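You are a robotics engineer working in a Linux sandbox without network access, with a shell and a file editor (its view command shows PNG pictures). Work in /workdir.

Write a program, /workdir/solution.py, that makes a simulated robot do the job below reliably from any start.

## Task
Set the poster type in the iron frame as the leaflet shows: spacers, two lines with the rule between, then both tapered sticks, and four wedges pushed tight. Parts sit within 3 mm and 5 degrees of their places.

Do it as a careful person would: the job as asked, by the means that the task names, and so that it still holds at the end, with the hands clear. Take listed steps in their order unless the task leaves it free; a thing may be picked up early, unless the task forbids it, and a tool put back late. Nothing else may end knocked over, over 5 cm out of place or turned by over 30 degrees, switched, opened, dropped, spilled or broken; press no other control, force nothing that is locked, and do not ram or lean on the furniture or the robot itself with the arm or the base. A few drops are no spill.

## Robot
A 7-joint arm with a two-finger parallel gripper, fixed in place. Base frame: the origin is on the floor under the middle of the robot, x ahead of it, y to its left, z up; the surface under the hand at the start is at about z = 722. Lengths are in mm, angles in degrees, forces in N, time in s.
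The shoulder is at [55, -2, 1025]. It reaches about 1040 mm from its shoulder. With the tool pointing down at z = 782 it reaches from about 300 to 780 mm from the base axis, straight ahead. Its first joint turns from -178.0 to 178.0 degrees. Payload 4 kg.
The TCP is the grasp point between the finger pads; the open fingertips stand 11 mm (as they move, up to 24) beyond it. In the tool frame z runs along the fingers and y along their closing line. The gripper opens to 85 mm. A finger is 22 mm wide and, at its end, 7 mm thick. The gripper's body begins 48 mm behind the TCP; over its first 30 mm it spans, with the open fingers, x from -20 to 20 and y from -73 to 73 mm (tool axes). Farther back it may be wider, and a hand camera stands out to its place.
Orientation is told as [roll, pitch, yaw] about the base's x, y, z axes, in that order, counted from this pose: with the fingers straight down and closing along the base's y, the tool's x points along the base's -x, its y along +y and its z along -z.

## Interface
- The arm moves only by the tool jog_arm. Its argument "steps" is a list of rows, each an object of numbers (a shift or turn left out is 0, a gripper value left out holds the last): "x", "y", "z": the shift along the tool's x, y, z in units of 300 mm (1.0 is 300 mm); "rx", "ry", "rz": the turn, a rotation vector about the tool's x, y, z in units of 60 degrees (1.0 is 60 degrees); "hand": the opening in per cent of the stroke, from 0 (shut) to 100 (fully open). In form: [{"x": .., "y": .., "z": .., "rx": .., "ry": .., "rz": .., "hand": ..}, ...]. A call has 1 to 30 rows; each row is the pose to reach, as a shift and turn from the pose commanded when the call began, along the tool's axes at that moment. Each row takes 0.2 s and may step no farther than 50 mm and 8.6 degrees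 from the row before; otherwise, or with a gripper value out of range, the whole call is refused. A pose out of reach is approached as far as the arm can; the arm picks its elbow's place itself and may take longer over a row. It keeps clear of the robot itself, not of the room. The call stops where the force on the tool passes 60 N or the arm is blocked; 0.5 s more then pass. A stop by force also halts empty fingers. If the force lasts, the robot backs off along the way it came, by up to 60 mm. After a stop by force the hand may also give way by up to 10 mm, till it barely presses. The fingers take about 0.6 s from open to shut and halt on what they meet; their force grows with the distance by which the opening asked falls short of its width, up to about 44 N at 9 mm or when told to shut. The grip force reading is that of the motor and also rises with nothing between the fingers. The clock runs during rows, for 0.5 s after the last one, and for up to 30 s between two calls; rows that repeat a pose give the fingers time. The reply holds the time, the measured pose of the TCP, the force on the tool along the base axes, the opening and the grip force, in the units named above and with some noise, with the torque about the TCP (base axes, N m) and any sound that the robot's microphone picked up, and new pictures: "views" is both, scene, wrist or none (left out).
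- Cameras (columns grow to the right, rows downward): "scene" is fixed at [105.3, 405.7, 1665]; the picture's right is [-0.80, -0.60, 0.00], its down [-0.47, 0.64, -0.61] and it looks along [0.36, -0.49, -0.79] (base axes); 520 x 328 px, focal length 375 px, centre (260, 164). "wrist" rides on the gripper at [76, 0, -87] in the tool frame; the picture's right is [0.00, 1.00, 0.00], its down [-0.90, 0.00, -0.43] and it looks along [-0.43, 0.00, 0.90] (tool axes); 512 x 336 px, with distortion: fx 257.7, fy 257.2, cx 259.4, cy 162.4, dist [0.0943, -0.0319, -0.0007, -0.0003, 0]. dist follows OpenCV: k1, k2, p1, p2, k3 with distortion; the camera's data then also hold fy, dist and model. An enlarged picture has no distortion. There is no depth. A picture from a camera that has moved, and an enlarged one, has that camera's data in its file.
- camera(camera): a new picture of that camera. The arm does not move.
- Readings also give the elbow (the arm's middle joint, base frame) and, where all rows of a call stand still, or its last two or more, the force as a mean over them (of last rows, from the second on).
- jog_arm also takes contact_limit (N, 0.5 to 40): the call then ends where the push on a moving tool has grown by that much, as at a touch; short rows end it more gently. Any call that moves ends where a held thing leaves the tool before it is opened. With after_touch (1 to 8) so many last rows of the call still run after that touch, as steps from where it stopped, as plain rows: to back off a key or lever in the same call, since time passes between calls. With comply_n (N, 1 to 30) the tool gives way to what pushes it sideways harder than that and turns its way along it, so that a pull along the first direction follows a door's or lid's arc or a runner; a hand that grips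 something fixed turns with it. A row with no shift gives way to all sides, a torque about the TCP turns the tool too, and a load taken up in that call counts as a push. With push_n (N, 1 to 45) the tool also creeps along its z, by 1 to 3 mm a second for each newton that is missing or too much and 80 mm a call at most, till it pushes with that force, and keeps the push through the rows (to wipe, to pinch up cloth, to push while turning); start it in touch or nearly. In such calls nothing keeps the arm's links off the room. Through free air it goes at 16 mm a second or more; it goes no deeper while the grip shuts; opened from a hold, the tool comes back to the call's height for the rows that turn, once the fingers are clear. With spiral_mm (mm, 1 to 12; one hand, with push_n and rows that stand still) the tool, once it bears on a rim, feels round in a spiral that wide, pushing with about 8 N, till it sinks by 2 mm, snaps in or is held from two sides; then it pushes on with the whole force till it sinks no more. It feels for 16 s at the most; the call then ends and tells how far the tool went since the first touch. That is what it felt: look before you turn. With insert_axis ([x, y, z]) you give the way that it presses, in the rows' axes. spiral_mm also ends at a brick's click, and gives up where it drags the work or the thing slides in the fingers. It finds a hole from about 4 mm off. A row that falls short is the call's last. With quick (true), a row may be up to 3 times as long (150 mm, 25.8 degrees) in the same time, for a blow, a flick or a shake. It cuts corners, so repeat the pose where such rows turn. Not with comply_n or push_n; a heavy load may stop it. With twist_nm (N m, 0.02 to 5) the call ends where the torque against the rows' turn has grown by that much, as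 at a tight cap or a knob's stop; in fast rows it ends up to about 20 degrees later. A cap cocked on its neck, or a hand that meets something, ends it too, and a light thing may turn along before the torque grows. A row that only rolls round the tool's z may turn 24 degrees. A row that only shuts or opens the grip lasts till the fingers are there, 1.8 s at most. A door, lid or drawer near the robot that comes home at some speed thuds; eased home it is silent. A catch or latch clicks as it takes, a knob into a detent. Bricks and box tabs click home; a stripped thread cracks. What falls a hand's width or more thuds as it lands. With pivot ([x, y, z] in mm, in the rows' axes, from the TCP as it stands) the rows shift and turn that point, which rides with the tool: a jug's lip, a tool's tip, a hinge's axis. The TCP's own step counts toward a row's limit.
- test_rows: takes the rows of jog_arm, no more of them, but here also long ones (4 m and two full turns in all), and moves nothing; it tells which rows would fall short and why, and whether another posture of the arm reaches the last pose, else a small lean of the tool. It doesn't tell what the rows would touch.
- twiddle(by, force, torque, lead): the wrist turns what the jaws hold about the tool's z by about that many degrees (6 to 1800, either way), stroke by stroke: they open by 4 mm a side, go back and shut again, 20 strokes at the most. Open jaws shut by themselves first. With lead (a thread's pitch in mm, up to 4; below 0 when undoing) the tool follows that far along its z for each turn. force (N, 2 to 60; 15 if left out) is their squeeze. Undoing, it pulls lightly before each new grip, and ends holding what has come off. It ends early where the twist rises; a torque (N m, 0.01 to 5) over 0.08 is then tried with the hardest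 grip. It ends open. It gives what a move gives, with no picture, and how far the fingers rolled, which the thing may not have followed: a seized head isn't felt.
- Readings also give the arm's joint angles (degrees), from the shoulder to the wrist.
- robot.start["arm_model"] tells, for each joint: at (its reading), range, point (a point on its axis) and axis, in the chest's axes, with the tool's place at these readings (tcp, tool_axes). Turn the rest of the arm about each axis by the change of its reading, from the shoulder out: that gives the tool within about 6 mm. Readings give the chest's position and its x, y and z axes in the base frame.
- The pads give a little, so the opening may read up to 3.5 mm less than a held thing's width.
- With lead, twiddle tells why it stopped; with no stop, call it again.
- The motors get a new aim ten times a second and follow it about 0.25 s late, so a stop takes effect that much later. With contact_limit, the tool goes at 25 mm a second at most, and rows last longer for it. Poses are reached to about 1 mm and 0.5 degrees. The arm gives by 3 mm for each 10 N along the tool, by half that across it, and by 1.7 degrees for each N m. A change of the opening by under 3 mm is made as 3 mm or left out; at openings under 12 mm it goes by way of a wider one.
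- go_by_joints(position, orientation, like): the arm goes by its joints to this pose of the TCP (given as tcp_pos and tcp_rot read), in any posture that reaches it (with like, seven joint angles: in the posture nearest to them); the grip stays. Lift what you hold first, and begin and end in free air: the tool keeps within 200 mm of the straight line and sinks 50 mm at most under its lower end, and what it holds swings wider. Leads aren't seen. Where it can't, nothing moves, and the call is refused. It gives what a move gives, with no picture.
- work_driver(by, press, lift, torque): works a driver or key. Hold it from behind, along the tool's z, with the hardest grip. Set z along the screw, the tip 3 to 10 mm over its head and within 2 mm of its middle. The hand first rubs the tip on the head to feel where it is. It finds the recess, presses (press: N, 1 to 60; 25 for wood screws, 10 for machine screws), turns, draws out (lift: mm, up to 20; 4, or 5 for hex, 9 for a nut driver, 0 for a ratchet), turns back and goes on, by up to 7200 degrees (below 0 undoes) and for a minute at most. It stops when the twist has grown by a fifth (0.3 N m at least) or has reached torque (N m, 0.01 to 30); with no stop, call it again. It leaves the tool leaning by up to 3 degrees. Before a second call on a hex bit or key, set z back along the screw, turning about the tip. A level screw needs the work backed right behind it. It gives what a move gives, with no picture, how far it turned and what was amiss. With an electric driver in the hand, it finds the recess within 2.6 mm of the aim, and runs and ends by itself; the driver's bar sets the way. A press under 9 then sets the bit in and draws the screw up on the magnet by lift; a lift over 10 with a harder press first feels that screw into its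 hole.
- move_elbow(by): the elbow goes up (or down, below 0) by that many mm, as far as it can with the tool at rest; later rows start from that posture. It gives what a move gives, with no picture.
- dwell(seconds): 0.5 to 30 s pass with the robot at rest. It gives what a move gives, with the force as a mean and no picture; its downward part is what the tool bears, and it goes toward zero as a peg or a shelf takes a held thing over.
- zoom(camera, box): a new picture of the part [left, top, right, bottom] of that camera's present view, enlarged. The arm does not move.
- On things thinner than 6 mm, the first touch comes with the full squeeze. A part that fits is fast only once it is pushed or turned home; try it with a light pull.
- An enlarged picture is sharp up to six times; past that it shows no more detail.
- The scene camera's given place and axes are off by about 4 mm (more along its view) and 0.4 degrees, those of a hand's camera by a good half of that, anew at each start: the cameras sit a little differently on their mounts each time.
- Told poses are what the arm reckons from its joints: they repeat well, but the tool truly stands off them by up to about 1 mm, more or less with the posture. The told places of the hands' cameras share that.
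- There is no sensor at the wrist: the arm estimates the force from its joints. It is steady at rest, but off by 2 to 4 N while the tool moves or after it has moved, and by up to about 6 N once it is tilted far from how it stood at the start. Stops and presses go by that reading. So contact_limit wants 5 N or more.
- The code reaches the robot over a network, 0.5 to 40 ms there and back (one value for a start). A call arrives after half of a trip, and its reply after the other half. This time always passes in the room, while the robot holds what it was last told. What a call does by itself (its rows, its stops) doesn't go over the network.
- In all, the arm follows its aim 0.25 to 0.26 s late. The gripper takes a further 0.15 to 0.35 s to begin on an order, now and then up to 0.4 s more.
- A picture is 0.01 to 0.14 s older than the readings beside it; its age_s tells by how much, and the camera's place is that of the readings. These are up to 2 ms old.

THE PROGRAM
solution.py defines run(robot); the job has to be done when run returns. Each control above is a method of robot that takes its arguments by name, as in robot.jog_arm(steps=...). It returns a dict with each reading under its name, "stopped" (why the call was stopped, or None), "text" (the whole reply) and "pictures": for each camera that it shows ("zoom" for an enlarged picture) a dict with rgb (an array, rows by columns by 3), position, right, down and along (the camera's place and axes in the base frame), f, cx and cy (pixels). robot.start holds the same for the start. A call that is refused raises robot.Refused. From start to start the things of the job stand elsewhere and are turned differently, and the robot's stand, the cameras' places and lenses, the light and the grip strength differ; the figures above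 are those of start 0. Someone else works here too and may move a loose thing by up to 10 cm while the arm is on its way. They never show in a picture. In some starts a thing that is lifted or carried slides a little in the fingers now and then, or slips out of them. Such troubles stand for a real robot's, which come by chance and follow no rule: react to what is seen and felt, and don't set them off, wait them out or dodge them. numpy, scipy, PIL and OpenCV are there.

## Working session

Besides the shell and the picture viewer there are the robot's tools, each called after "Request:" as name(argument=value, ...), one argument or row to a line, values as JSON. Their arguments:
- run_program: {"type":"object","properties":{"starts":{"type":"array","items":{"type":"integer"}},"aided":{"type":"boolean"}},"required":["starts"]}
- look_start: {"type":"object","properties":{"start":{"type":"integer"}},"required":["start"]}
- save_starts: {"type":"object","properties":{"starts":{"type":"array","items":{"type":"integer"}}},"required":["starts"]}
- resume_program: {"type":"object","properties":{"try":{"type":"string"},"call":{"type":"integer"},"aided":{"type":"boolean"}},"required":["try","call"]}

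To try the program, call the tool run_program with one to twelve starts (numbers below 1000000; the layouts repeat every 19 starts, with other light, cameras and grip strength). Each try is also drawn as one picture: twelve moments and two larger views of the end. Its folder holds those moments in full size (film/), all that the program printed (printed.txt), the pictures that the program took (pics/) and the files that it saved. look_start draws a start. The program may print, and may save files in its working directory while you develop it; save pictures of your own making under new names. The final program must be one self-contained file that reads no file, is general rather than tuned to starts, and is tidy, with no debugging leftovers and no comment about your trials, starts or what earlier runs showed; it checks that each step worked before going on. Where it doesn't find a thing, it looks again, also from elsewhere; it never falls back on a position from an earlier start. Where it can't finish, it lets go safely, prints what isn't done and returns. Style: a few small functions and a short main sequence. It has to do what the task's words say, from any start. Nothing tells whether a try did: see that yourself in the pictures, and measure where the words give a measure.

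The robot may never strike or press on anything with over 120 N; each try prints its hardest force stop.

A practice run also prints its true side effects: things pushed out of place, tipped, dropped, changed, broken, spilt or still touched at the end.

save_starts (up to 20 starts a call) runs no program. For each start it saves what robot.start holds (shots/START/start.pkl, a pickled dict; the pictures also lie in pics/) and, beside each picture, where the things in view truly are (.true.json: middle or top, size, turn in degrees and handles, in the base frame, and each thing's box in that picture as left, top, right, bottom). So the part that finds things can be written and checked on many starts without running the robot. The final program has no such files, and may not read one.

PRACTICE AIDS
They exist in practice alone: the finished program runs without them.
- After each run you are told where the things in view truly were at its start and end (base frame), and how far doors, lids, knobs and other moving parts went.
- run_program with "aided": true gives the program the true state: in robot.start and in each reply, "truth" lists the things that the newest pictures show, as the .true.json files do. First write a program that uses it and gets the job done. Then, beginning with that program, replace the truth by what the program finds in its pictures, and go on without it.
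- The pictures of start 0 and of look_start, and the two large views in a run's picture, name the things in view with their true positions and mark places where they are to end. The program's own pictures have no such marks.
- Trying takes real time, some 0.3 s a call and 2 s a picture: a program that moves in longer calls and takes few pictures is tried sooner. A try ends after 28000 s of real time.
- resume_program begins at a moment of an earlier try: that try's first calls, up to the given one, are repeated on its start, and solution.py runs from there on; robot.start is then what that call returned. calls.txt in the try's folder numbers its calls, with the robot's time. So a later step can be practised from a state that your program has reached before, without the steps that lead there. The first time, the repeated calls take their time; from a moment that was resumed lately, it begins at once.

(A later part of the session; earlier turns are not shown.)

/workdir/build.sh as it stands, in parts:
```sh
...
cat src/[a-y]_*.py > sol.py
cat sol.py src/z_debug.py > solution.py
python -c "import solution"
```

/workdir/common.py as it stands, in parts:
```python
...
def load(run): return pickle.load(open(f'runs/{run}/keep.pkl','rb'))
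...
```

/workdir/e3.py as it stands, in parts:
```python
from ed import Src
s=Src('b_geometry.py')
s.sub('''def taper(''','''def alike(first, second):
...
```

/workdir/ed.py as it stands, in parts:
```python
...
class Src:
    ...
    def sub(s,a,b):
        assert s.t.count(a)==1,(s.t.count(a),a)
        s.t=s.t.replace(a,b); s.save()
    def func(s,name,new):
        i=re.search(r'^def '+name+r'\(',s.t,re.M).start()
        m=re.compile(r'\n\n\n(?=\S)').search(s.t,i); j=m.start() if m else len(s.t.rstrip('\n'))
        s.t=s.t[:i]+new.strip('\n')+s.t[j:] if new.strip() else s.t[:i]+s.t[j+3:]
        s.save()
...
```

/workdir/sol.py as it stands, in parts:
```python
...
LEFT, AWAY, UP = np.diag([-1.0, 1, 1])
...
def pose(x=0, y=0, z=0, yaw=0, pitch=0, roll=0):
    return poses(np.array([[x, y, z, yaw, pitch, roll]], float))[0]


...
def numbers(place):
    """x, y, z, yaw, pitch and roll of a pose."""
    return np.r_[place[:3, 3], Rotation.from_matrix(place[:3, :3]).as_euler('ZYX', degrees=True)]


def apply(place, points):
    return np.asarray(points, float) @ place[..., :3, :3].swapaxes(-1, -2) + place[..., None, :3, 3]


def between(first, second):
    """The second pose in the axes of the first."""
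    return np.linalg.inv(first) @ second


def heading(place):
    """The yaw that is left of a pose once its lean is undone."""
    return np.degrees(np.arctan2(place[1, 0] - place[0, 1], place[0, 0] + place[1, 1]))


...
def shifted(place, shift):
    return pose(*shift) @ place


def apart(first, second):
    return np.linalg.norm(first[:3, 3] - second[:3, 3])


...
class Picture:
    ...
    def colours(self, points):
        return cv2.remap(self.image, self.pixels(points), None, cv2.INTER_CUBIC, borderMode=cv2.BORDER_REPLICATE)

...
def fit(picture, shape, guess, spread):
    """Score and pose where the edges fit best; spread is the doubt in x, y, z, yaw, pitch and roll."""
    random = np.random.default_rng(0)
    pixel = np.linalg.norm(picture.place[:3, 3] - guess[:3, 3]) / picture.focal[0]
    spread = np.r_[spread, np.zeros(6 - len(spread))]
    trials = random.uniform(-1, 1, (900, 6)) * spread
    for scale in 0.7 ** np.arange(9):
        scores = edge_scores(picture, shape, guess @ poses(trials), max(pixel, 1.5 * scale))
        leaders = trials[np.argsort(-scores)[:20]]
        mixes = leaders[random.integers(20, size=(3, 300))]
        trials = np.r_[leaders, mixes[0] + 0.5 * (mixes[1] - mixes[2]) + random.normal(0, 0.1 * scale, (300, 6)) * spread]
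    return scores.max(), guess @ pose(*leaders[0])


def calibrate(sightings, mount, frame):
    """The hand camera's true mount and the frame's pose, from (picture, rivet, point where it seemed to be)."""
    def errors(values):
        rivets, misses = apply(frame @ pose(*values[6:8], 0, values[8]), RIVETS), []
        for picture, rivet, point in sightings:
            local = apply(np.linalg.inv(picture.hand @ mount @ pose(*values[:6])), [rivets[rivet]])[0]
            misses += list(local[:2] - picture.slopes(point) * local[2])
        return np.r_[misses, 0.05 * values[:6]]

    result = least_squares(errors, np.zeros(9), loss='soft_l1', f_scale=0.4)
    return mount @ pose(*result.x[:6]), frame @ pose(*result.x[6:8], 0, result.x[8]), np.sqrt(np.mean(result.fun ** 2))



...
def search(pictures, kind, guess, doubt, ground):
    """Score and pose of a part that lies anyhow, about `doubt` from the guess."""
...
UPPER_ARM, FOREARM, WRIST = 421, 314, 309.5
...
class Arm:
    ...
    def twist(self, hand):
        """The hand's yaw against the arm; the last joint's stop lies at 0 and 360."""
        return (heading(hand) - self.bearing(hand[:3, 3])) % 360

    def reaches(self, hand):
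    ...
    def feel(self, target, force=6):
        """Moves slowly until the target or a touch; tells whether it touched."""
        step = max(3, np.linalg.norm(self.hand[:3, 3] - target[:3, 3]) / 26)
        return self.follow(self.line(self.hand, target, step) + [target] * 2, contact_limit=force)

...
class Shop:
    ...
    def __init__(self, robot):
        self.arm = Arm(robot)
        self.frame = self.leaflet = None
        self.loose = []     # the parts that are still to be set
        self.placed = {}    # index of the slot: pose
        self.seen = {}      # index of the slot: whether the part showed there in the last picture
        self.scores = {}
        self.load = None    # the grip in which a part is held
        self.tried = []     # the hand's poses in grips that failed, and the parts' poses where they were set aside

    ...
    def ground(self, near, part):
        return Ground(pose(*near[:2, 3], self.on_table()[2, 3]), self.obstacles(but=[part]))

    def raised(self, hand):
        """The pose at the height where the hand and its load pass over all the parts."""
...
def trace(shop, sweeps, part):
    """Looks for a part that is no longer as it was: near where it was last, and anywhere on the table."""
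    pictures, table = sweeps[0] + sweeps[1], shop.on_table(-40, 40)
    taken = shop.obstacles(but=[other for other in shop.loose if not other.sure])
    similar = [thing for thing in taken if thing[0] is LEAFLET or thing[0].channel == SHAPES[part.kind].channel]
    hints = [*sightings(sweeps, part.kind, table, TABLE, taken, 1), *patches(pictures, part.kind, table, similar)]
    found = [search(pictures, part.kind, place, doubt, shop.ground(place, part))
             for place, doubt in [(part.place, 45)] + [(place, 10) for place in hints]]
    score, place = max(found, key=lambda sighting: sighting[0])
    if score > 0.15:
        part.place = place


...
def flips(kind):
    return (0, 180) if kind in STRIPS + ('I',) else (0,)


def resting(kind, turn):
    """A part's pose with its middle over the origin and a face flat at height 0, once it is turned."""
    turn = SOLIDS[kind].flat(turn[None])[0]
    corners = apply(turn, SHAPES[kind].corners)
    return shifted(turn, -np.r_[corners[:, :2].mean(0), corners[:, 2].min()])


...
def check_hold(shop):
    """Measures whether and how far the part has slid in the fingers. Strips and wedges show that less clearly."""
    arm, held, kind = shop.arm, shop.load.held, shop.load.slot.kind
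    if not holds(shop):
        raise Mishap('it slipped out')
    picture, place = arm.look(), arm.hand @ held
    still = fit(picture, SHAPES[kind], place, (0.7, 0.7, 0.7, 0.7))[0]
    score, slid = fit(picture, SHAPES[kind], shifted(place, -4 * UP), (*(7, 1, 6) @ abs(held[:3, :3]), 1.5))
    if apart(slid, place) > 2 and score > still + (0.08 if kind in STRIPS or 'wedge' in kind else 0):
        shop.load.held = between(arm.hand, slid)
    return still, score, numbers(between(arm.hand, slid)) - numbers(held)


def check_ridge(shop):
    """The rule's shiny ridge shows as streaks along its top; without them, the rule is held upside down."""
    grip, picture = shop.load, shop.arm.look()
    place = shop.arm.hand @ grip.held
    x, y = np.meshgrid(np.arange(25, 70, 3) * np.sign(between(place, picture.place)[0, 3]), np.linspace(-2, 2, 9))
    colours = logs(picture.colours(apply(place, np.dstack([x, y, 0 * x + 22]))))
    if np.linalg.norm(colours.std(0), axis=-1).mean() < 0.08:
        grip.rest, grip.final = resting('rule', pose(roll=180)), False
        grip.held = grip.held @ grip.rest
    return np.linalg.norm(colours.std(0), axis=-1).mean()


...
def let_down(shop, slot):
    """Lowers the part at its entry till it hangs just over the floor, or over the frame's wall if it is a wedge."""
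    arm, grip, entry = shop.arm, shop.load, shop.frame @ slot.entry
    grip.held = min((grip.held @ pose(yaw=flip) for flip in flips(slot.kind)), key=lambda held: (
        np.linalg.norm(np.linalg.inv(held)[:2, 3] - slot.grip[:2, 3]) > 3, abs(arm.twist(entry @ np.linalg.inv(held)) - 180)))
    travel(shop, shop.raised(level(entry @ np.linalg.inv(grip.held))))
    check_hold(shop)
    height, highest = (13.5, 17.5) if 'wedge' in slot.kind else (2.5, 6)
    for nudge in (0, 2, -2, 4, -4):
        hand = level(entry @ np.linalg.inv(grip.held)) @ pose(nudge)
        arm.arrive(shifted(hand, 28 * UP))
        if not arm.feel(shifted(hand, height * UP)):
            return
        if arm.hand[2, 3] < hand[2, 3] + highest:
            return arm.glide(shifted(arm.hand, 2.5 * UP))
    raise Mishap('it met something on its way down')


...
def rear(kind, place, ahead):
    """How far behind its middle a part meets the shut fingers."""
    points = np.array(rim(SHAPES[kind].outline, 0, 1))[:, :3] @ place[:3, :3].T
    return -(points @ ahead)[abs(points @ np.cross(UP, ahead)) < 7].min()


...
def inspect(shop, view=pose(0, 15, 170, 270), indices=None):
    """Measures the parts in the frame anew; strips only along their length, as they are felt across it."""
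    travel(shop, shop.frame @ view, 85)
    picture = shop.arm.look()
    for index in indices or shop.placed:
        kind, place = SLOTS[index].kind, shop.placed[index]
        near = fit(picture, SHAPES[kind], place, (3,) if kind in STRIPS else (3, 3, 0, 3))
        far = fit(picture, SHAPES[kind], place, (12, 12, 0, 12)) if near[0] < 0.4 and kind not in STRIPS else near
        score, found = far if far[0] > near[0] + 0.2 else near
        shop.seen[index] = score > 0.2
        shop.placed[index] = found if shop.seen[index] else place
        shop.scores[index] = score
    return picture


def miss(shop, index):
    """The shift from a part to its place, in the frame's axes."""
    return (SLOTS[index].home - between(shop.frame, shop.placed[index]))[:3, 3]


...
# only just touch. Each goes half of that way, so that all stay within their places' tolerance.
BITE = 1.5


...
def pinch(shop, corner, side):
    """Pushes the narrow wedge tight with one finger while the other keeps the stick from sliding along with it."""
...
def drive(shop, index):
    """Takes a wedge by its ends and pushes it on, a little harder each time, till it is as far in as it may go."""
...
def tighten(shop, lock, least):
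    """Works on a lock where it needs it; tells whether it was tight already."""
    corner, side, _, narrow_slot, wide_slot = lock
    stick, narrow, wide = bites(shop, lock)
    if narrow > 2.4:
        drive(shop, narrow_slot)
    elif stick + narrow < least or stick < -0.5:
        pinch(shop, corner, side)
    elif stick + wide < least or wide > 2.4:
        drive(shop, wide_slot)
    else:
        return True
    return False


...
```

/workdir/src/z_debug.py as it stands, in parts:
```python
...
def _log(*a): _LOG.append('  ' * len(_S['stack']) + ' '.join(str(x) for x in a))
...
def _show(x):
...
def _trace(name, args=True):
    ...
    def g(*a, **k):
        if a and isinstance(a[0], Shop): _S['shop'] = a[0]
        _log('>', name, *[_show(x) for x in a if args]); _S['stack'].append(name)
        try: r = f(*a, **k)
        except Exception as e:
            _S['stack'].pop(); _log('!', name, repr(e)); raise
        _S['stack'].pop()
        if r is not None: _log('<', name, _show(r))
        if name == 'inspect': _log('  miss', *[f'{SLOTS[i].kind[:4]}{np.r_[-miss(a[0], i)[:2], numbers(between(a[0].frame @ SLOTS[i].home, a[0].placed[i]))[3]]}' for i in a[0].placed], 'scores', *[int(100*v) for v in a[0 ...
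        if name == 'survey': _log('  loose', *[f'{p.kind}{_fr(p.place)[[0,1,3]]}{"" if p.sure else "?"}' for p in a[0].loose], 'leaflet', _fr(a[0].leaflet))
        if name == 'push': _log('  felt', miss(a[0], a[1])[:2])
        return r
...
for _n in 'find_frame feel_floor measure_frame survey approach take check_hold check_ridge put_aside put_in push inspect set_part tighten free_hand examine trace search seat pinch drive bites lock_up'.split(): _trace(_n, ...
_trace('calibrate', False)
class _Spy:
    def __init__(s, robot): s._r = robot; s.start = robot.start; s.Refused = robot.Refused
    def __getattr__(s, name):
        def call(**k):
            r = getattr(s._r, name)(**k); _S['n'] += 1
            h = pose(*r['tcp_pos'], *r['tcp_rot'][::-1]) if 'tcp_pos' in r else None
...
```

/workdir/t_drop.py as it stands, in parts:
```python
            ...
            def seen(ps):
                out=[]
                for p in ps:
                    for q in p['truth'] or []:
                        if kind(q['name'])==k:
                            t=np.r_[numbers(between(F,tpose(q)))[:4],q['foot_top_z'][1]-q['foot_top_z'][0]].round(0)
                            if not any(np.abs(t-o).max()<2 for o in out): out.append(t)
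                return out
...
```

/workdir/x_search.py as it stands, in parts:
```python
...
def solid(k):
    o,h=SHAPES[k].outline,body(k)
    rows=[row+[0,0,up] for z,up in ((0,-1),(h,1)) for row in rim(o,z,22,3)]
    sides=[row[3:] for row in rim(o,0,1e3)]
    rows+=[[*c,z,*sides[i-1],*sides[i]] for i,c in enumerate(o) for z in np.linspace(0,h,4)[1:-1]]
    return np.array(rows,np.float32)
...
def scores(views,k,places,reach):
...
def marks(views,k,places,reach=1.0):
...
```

```bash
cd /workdir && cp -r src src_v5 && cat ed.py && python - <<'EOF'
from ed import Src
s=Src('src/g_job.py')
s.sub("""        self.scores = {}
""","")
s.sub("""    return still, score, numbers(between(arm.hand, slid)) - numbers(held)
""","")
s.sub("""    return np.linalg.norm(colours.std(0), axis=-1).mean()
""","")
s.sub("""        shop.scores[index] = score
""","")
s.sub("""BITE = 1.5
""","""BITE, DEEPEST = 1.5, 2.2
""")
s.sub("""    if narrow > 2.4:
        drive(shop, narrow_slot)
    elif stick + narrow < least or stick < -0.5:
        pinch(shop, corner, side)
    elif stick + wide < least or wide > 2.4:""","""    if narrow > DEEPEST:
        drive(shop, narrow_slot)
    elif stick + narrow < least or not -0.5 < stick < DEEPEST:
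        pinch(shop, corner, side)
    elif stick + wide < least or wide > DEEPEST:""")
z=Src('src/z_debug.py')
z.sub(""", 'scores', *[int(100*v) for v in a[0].scores.values()])""",""", 'seen', *[int(v) for v in a[0].seen.values()])
        if name in ('check_hold', 'check_ridge'): _log('  held', _show(a[0].load))""")
z.sub("""_trace('calibrate', False)""","""_trace('calibrate', False)
_fit = fit
def fit(*a):
    r = _fit(*a)
    if _S['stack'][-1:] == ['check_hold']: _log('fit %.2f' % r[0], numbers(between(a[2], r[1])))
    return r""")
EOF
./build.sh; awk 'length>120{print FILENAME": "FNR": "length}' src/[a-y]*.py | wc -l; awk 'length>120{print FILENAME": "FNR": "$0}' src/[a-y]*.py; python -m pyflakes sol.py; grep -n DEEPEST sol.py
```

```text
import re
class Src:
    def __init__(s,name): s.name='/workdir/src/'+name; s.t=open(s.name).read()
    def sub(s,a,b):
        assert s.t.count(a)==1,(s.t.count(a),a)
        s.t=s.t.replace(a,b); s.save()
    def func(s,name,new):
        i=re.search(r'^def '+name+r'\(',s.t,re.M).start()
        m=re.compile(r'\n\n\n(?=\S)').search(s.t,i); j=m.start() if m else len(s.t.rstrip('\n'))
        s.t=s.t[:i]+new.strip('\n')+s.t[j:] if new.strip() else s.t[:i]+s.t[j+3:]
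        s.save()
    def save(s): open(s.name,'w').write(s.t)
14
src/c_shapes.py: 54:     'C': letter(38, '-17.3,-18.5 -11.5,-21.7 -3,-22.9 5.5,-21.7 11,-18.5 15.3,-12.5 17.2,-4.5 17.2,4.5 15.3,12.5 11,18.5 '
src/c_shapes.py: 66:                     '3,6.7 -7.6,-1 -7.6,2.5 -21.6,2.5 -21.6,-6.8 -17.7,-8 -22.9,-12.8 / -2,-11.5 4.5,-6.3 7.2,-9 5,-12.3'),
src/d_vision.py: 116:         trials = np.r_[leaders, mixes[0] + 0.5 * (mixes[1] - mixes[2]) + random.normal(0, 0.1 * scale, (300, 6)) * spread]
src/d_z_search.py: 20:         edges += [[*corner, up * height / 6, *sides[i - 1], *sides[i]] for i, corner in enumerate(shape.outline) for up in (-1, 1)]
src/d_z_search.py: 111:     inner, outer = (picture.colours(apply(places, solid.marks[:, :3] + way * solid.marks[:, 3:])) for way in (-reach, reach))
src/e_arm.py: 48:         sag = np.degrees(np.arccos((FOREARM ** 2 + span ** 2 - UPPER_ARM ** 2) / (2 * FOREARM * span)) - np.arcsin(wrist[2] / span))
src/g_job.py: 117:         contrast, place = max((fit(picture, shape, place @ pose(yaw=turn), doubt) for turn in turns), key=lambda f: f[0])
src/g_job.py: 275:     """The quarter turns that it takes to stand a part up. A long one is too long to grip by its ends: it goes by one."""
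src/g_job.py: 309:         tips, end = np.linalg.inv(rest) @ pose(side * x, 0, z, 0, side * pitch), resting(kind, pose(pitch=-90 * side) @ rest)
src/g_job.py: 452:         if np.linalg.norm(place[:2, 3] - arm.shoulder[:2]) < 660 and arm.reaches(hand) and arm.reaches(shop.raised(hand)):
src/g_job.py: 496:         np.linalg.norm(np.linalg.inv(held)[:2, 3] - slot.grip[:2, 3]) > 3, abs(arm.twist(entry @ np.linalg.inv(held)) - 180)))
src/g_job.py: 517:     if arm.feel(shifted(arm.hand, (floor - 0.5 - arm.hand[2, 3]) * UP)) and (arm.hand @ shop.load.held)[2, 3] > shop.frame[2, 3] + 6:
src/g_job.py: 557:     start = place[:3, 3] - (rear(slot.kind, place, ahead) + 13.5) * ahead + (slot.tips if way is slot.push else 13.5) * UP
src/g_job.py: 729:         elif np.linalg.norm(miss(shop, index)) > 3 or abs(heading(between(shop.frame @ slot.home, shop.placed[index]))) > 5:Traceback (most recent call last):
  File "<stdin>", line 2, in <module>
  File "/workdir/ed.py", line 3, in __init__
    def __init__(s,name): s.name='/workdir/src/'+name; s.t=open(s.name).read()
                                                           ~~~~^^^^^^^^
FileNotFoundError: [Errno 2] No such file or directory: '/workdir/src/src/g_job.py'
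python3.13: No module named pyflakes
```

```bash
cd /workdir && python - <<'EOF'
from ed import Src
s=Src('g_job.py')
s.sub("""        self.scores = {}
""","")
s.sub("""    return still, score, numbers(between(arm.hand, slid)) - numbers(held)
""","")
s.sub("""    return np.linalg.norm(colours.std(0), axis=-1).mean()
""","")
s.sub("""        shop.scores[index] = score
""","")
s.sub("""BITE = 1.5
""","""BITE, DEEPEST = 1.5, 2.2
""")
s.sub("""    if narrow > 2.4:
        drive(shop, narrow_slot)
    elif stick + narrow < least or stick < -0.5:
        pinch(shop, corner, side)
    elif stick + wide < least or wide > 2.4:""","""    if narrow > DEEPEST:
        drive(shop, narrow_slot)
    elif stick + narrow < least or not -0.5 < stick < DEEPEST:
        pinch(shop, corner, side)
    elif stick + wide < least or wide > DEEPEST:""")
s.sub("""        contrast, place = max((fit(picture, shape, place @ pose(yaw=turn), doubt) for turn in turns), key=lambda f: f[0])
""","""        contrast, place = best_of(fit(picture, shape, place @ pose(yaw=turn), doubt) for turn in turns)
""")
s.sub("""    found = [search(pictures, part.kind, place, doubt, shop.ground(place, part))
             for place, doubt in [(part.place, 45)] + [(place, 10) for place in hints]]
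    score, place = max(found, key=lambda sighting: sighting[0])
""","""    score, place = best_of(search(pictures, part.kind, place, doubt, shop.ground(place, part))
                           for place, doubt in [(part.place, 45)] + [(place, 10) for place in hints])
""")
s.sub('''"""The quarter turns that it takes to stand a part up. A long one is too long to grip by its ends: it goes by one."""''',
      '''"""The quarter turns that it takes to stand a part up. A long one has to be stood on an end on the way."""''')
s.sub("""        tips, end = np.linalg.inv(rest) @ pose(side * x, 0, z, 0, side * pitch), resting(kind, pose(pitch=-90 * side) @ rest)
""","""        tips = np.linalg.inv(rest) @ pose(side * x, 0, z, 0, side * pitch)
        end = resting(kind, pose(pitch=-90 * side) @ rest)
""")
s.sub("""        if np.linalg.norm(place[:2, 3] - arm.shoulder[:2]) < 660 and arm.reaches(hand) and arm.reaches(shop.raised(hand)):
""","""        near = np.linalg.norm(place[:2, 3] - arm.shoulder[:2]) < 660
        if near and arm.reaches(hand) and arm.reaches(shop.raised(hand)):
""")
s.sub("""    grip.held = min((grip.held @ pose(yaw=flip) for flip in flips(slot.kind)), key=lambda held: (
        np.linalg.norm(np.linalg.inv(held)[:2, 3] - slot.grip[:2, 3]) > 3, abs(arm.twist(entry @ np.linalg.inv(held)) - 180)))
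""","""    grip.held = np.linalg.inv(min(
        (np.linalg.inv(grip.held @ pose(yaw=flip)) for flip in flips(slot.kind)),
        key=lambda hand: (np.linalg.norm((hand - slot.grip)[:2, 3]) > 3, abs(arm.twist(entry @ hand) - 180))))
""")
s.sub("""    if arm.feel(shifted(arm.hand, (floor - 0.5 - arm.hand[2, 3]) * UP)) and (arm.hand @ shop.load.held)[2, 3] > shop.frame[2, 3] + 6:
""","""    if arm.feel(shifted(arm.hand, (floor - 0.5 - arm.hand[2, 3]) * UP)) and \\
            (arm.hand @ shop.load.held)[2, 3] > shop.frame[2, 3] + 6:
""")
s.sub("""    if arm.feel(shifted(arm.hand, (floor - 0.5 - arm.hand[2, 3]) * UP)) and \\
            (arm.hand @ shop.load.held)[2, 3] > shop.frame[2, 3] + 6:
""","""    touched = arm.feel(shifted(arm.hand, (floor - 0.5 - arm.hand[2, 3]) * UP))
    if touched and (arm.hand @ shop.load.held)[2, 3] > shop.frame[2, 3] + 6:
""")
s.sub("""    start = place[:3, 3] - (rear(slot.kind, place, ahead) + 13.5) * ahead + (slot.tips if way is slot.push else 13.5) * UP
""","""    height = slot.tips if way is slot.push else 13.5
    start = place[:3, 3] - (rear(slot.kind, place, ahead) + 13.5) * ahead + height * UP
""")
s.sub("""        elif np.linalg.norm(miss(shop, index)) > 3 or abs(heading(between(shop.frame @ slot.home, shop.placed[index]))) > 5:
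""","""        elif not alike(shop.frame @ slot.home, shop.placed[index], 3, 5):
""")
g=Src('b_geometry.py')
g.func('alike','''
def alike(first, second, distance=12, angle=12):
    turn = Rotation.from_matrix(between(first, second)[:3, :3]).magnitude()
    return apart(first, second) < distance and np.degrees(turn) < angle
''')
v=Src('d_vision.py')
v.sub("""        mixes = leaders[random.integers(20, size=(3, 300))]
        trials = np.r_[leaders, mixes[0] + 0.5 * (mixes[1] - mixes[2]) + random.normal(0, 0.1 * scale, (300, 6)) * spread]
""","""        first, second, third = leaders[random.integers(20, size=(3, 300))]
        trials = np.r_[leaders, first + 0.5 * (second - third) + random.normal(0, 0.1 * scale, (300, 6)) * spread]
""")
v.sub("""def calibrate(""","""def best_of(found):
    return max(found, key=lambda scored: scored[0])


def calibrate(""")
d=Src('d_z_search.py')
d.sub("""        edges += [[*corner, up * height / 6, *sides[i - 1], *sides[i]] for i, corner in enumerate(shape.outline) for up in (-1, 1)]
""","""        edges += [[*corner, up * height / 6, *sides[i - 1], *sides[i]]
                  for i, corner in enumerate(shape.outline) for up in (-1, 1)]
""")
d.sub("""    inner, outer = (picture.colours(apply(places, solid.marks[:, :3] + way * solid.marks[:, 3:])) for way in (-reach, reach))
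    step = (inner - outer)[..., 0]
""","""    points, outward = solid.marks[:, :3], reach * solid.marks[:, 3:]
    step = (picture.colours(apply(places, points - outward)) - picture.colours(apply(places, points + outward)))[..., 0]
""")
a=Src('e_arm.py')
a.sub("""        sag = np.degrees(np.arccos((FOREARM ** 2 + span ** 2 - UPPER_ARM ** 2) / (2 * FOREARM * span)) - np.arcsin(wrist[2] / span))
""","""        bend = np.arccos((FOREARM ** 2 + span ** 2 - UPPER_ARM ** 2) / (2 * FOREARM * span))
        sag = np.degrees(bend - np.arcsin(wrist[2] / span))
""")
c=Src('c_shapes.py')
c.sub("""15.3,12.5 11,18.5 '
                    '5.5,21.7 -3,22.9 -11.5,21.7 -17.3,18.5 -17.3,4.3 -5.2,4.3 -4.9,10.5 -2,12.5 1.3,10.5 1.3,-10.5 '
                    '-2,-12.5""","""15.3,12.5 '
                    '11,18.5 5.5,21.7 -3,22.9 -11.5,21.7 -17.3,18.5 -17.3,4.3 -5.2,4.3 -4.9,10.5 -2,12.5 1.3,10.5 '
                    '1.3,-10.5 -2,-12.5""")
c.sub("""-22.9,-12.8 / -2,-11.5""","""-22.9,-12.8 '
                    '/ -2,-11.5""")
z=Src('z_debug.py')
z.sub(""", 'scores', *[int(100*v) for v in a[0].scores.values()])""",""", 'seen', *[int(v) for v in a[0].seen.values()])
        if name in ('check_hold', 'check_ridge'): _log('  held', _show(a[0].load))""")
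z.sub("""_trace('calibrate', False)""","""_trace('calibrate', False)
_fit = fit
def fit(*a):
    r = _fit(*a)
    if _S['stack'][-1:] == ['check_hold']: _log('fit %.2f' % r[0], numbers(between(a[2], r[1])))
    return r""")
EOF
./build.sh; awk 'length>120{print FILENAME": "FNR": "$0}' src/[a-y]*.py; python - <<'EOF'
import ast,re
t=open('/workdir/sol.py').read(); tree=ast.parse(t)
names=set()
for n in ast.walk(tree):
    if isinstance(n,(ast.FunctionDef,ast.ClassDef)): names.add(n.name)
    if isinstance(n,ast.Name) and isinstance(n.ctx,ast.Store): names.add(n.id)
    if isinstance(n,ast.Attribute) and isinstance(n.ctx,ast.Store): names.add(n.attr)
    if isinstance(n,ast.alias): names.add(n.asname or n.name)
print([n for n in names if len(re.findall(r'\b'+n+r'\b',t))<2])
for f in ast.walk(tree):
    if isinstance(f,ast.FunctionDef):
        st={n.id for n in ast.walk(f) if isinstance(n,ast.Name) and isinstance(n.ctx,ast.Store)}|{a.arg for a in f.args.args}
        ld={n.id for n in ast.walk(f) if isinstance(n,ast.Name) and isinstance(n.ctx,ast.Load)}
        if st-ld-{'_','self'}: print(f.name,st-ld)
EOF
```

```text
['run']
```

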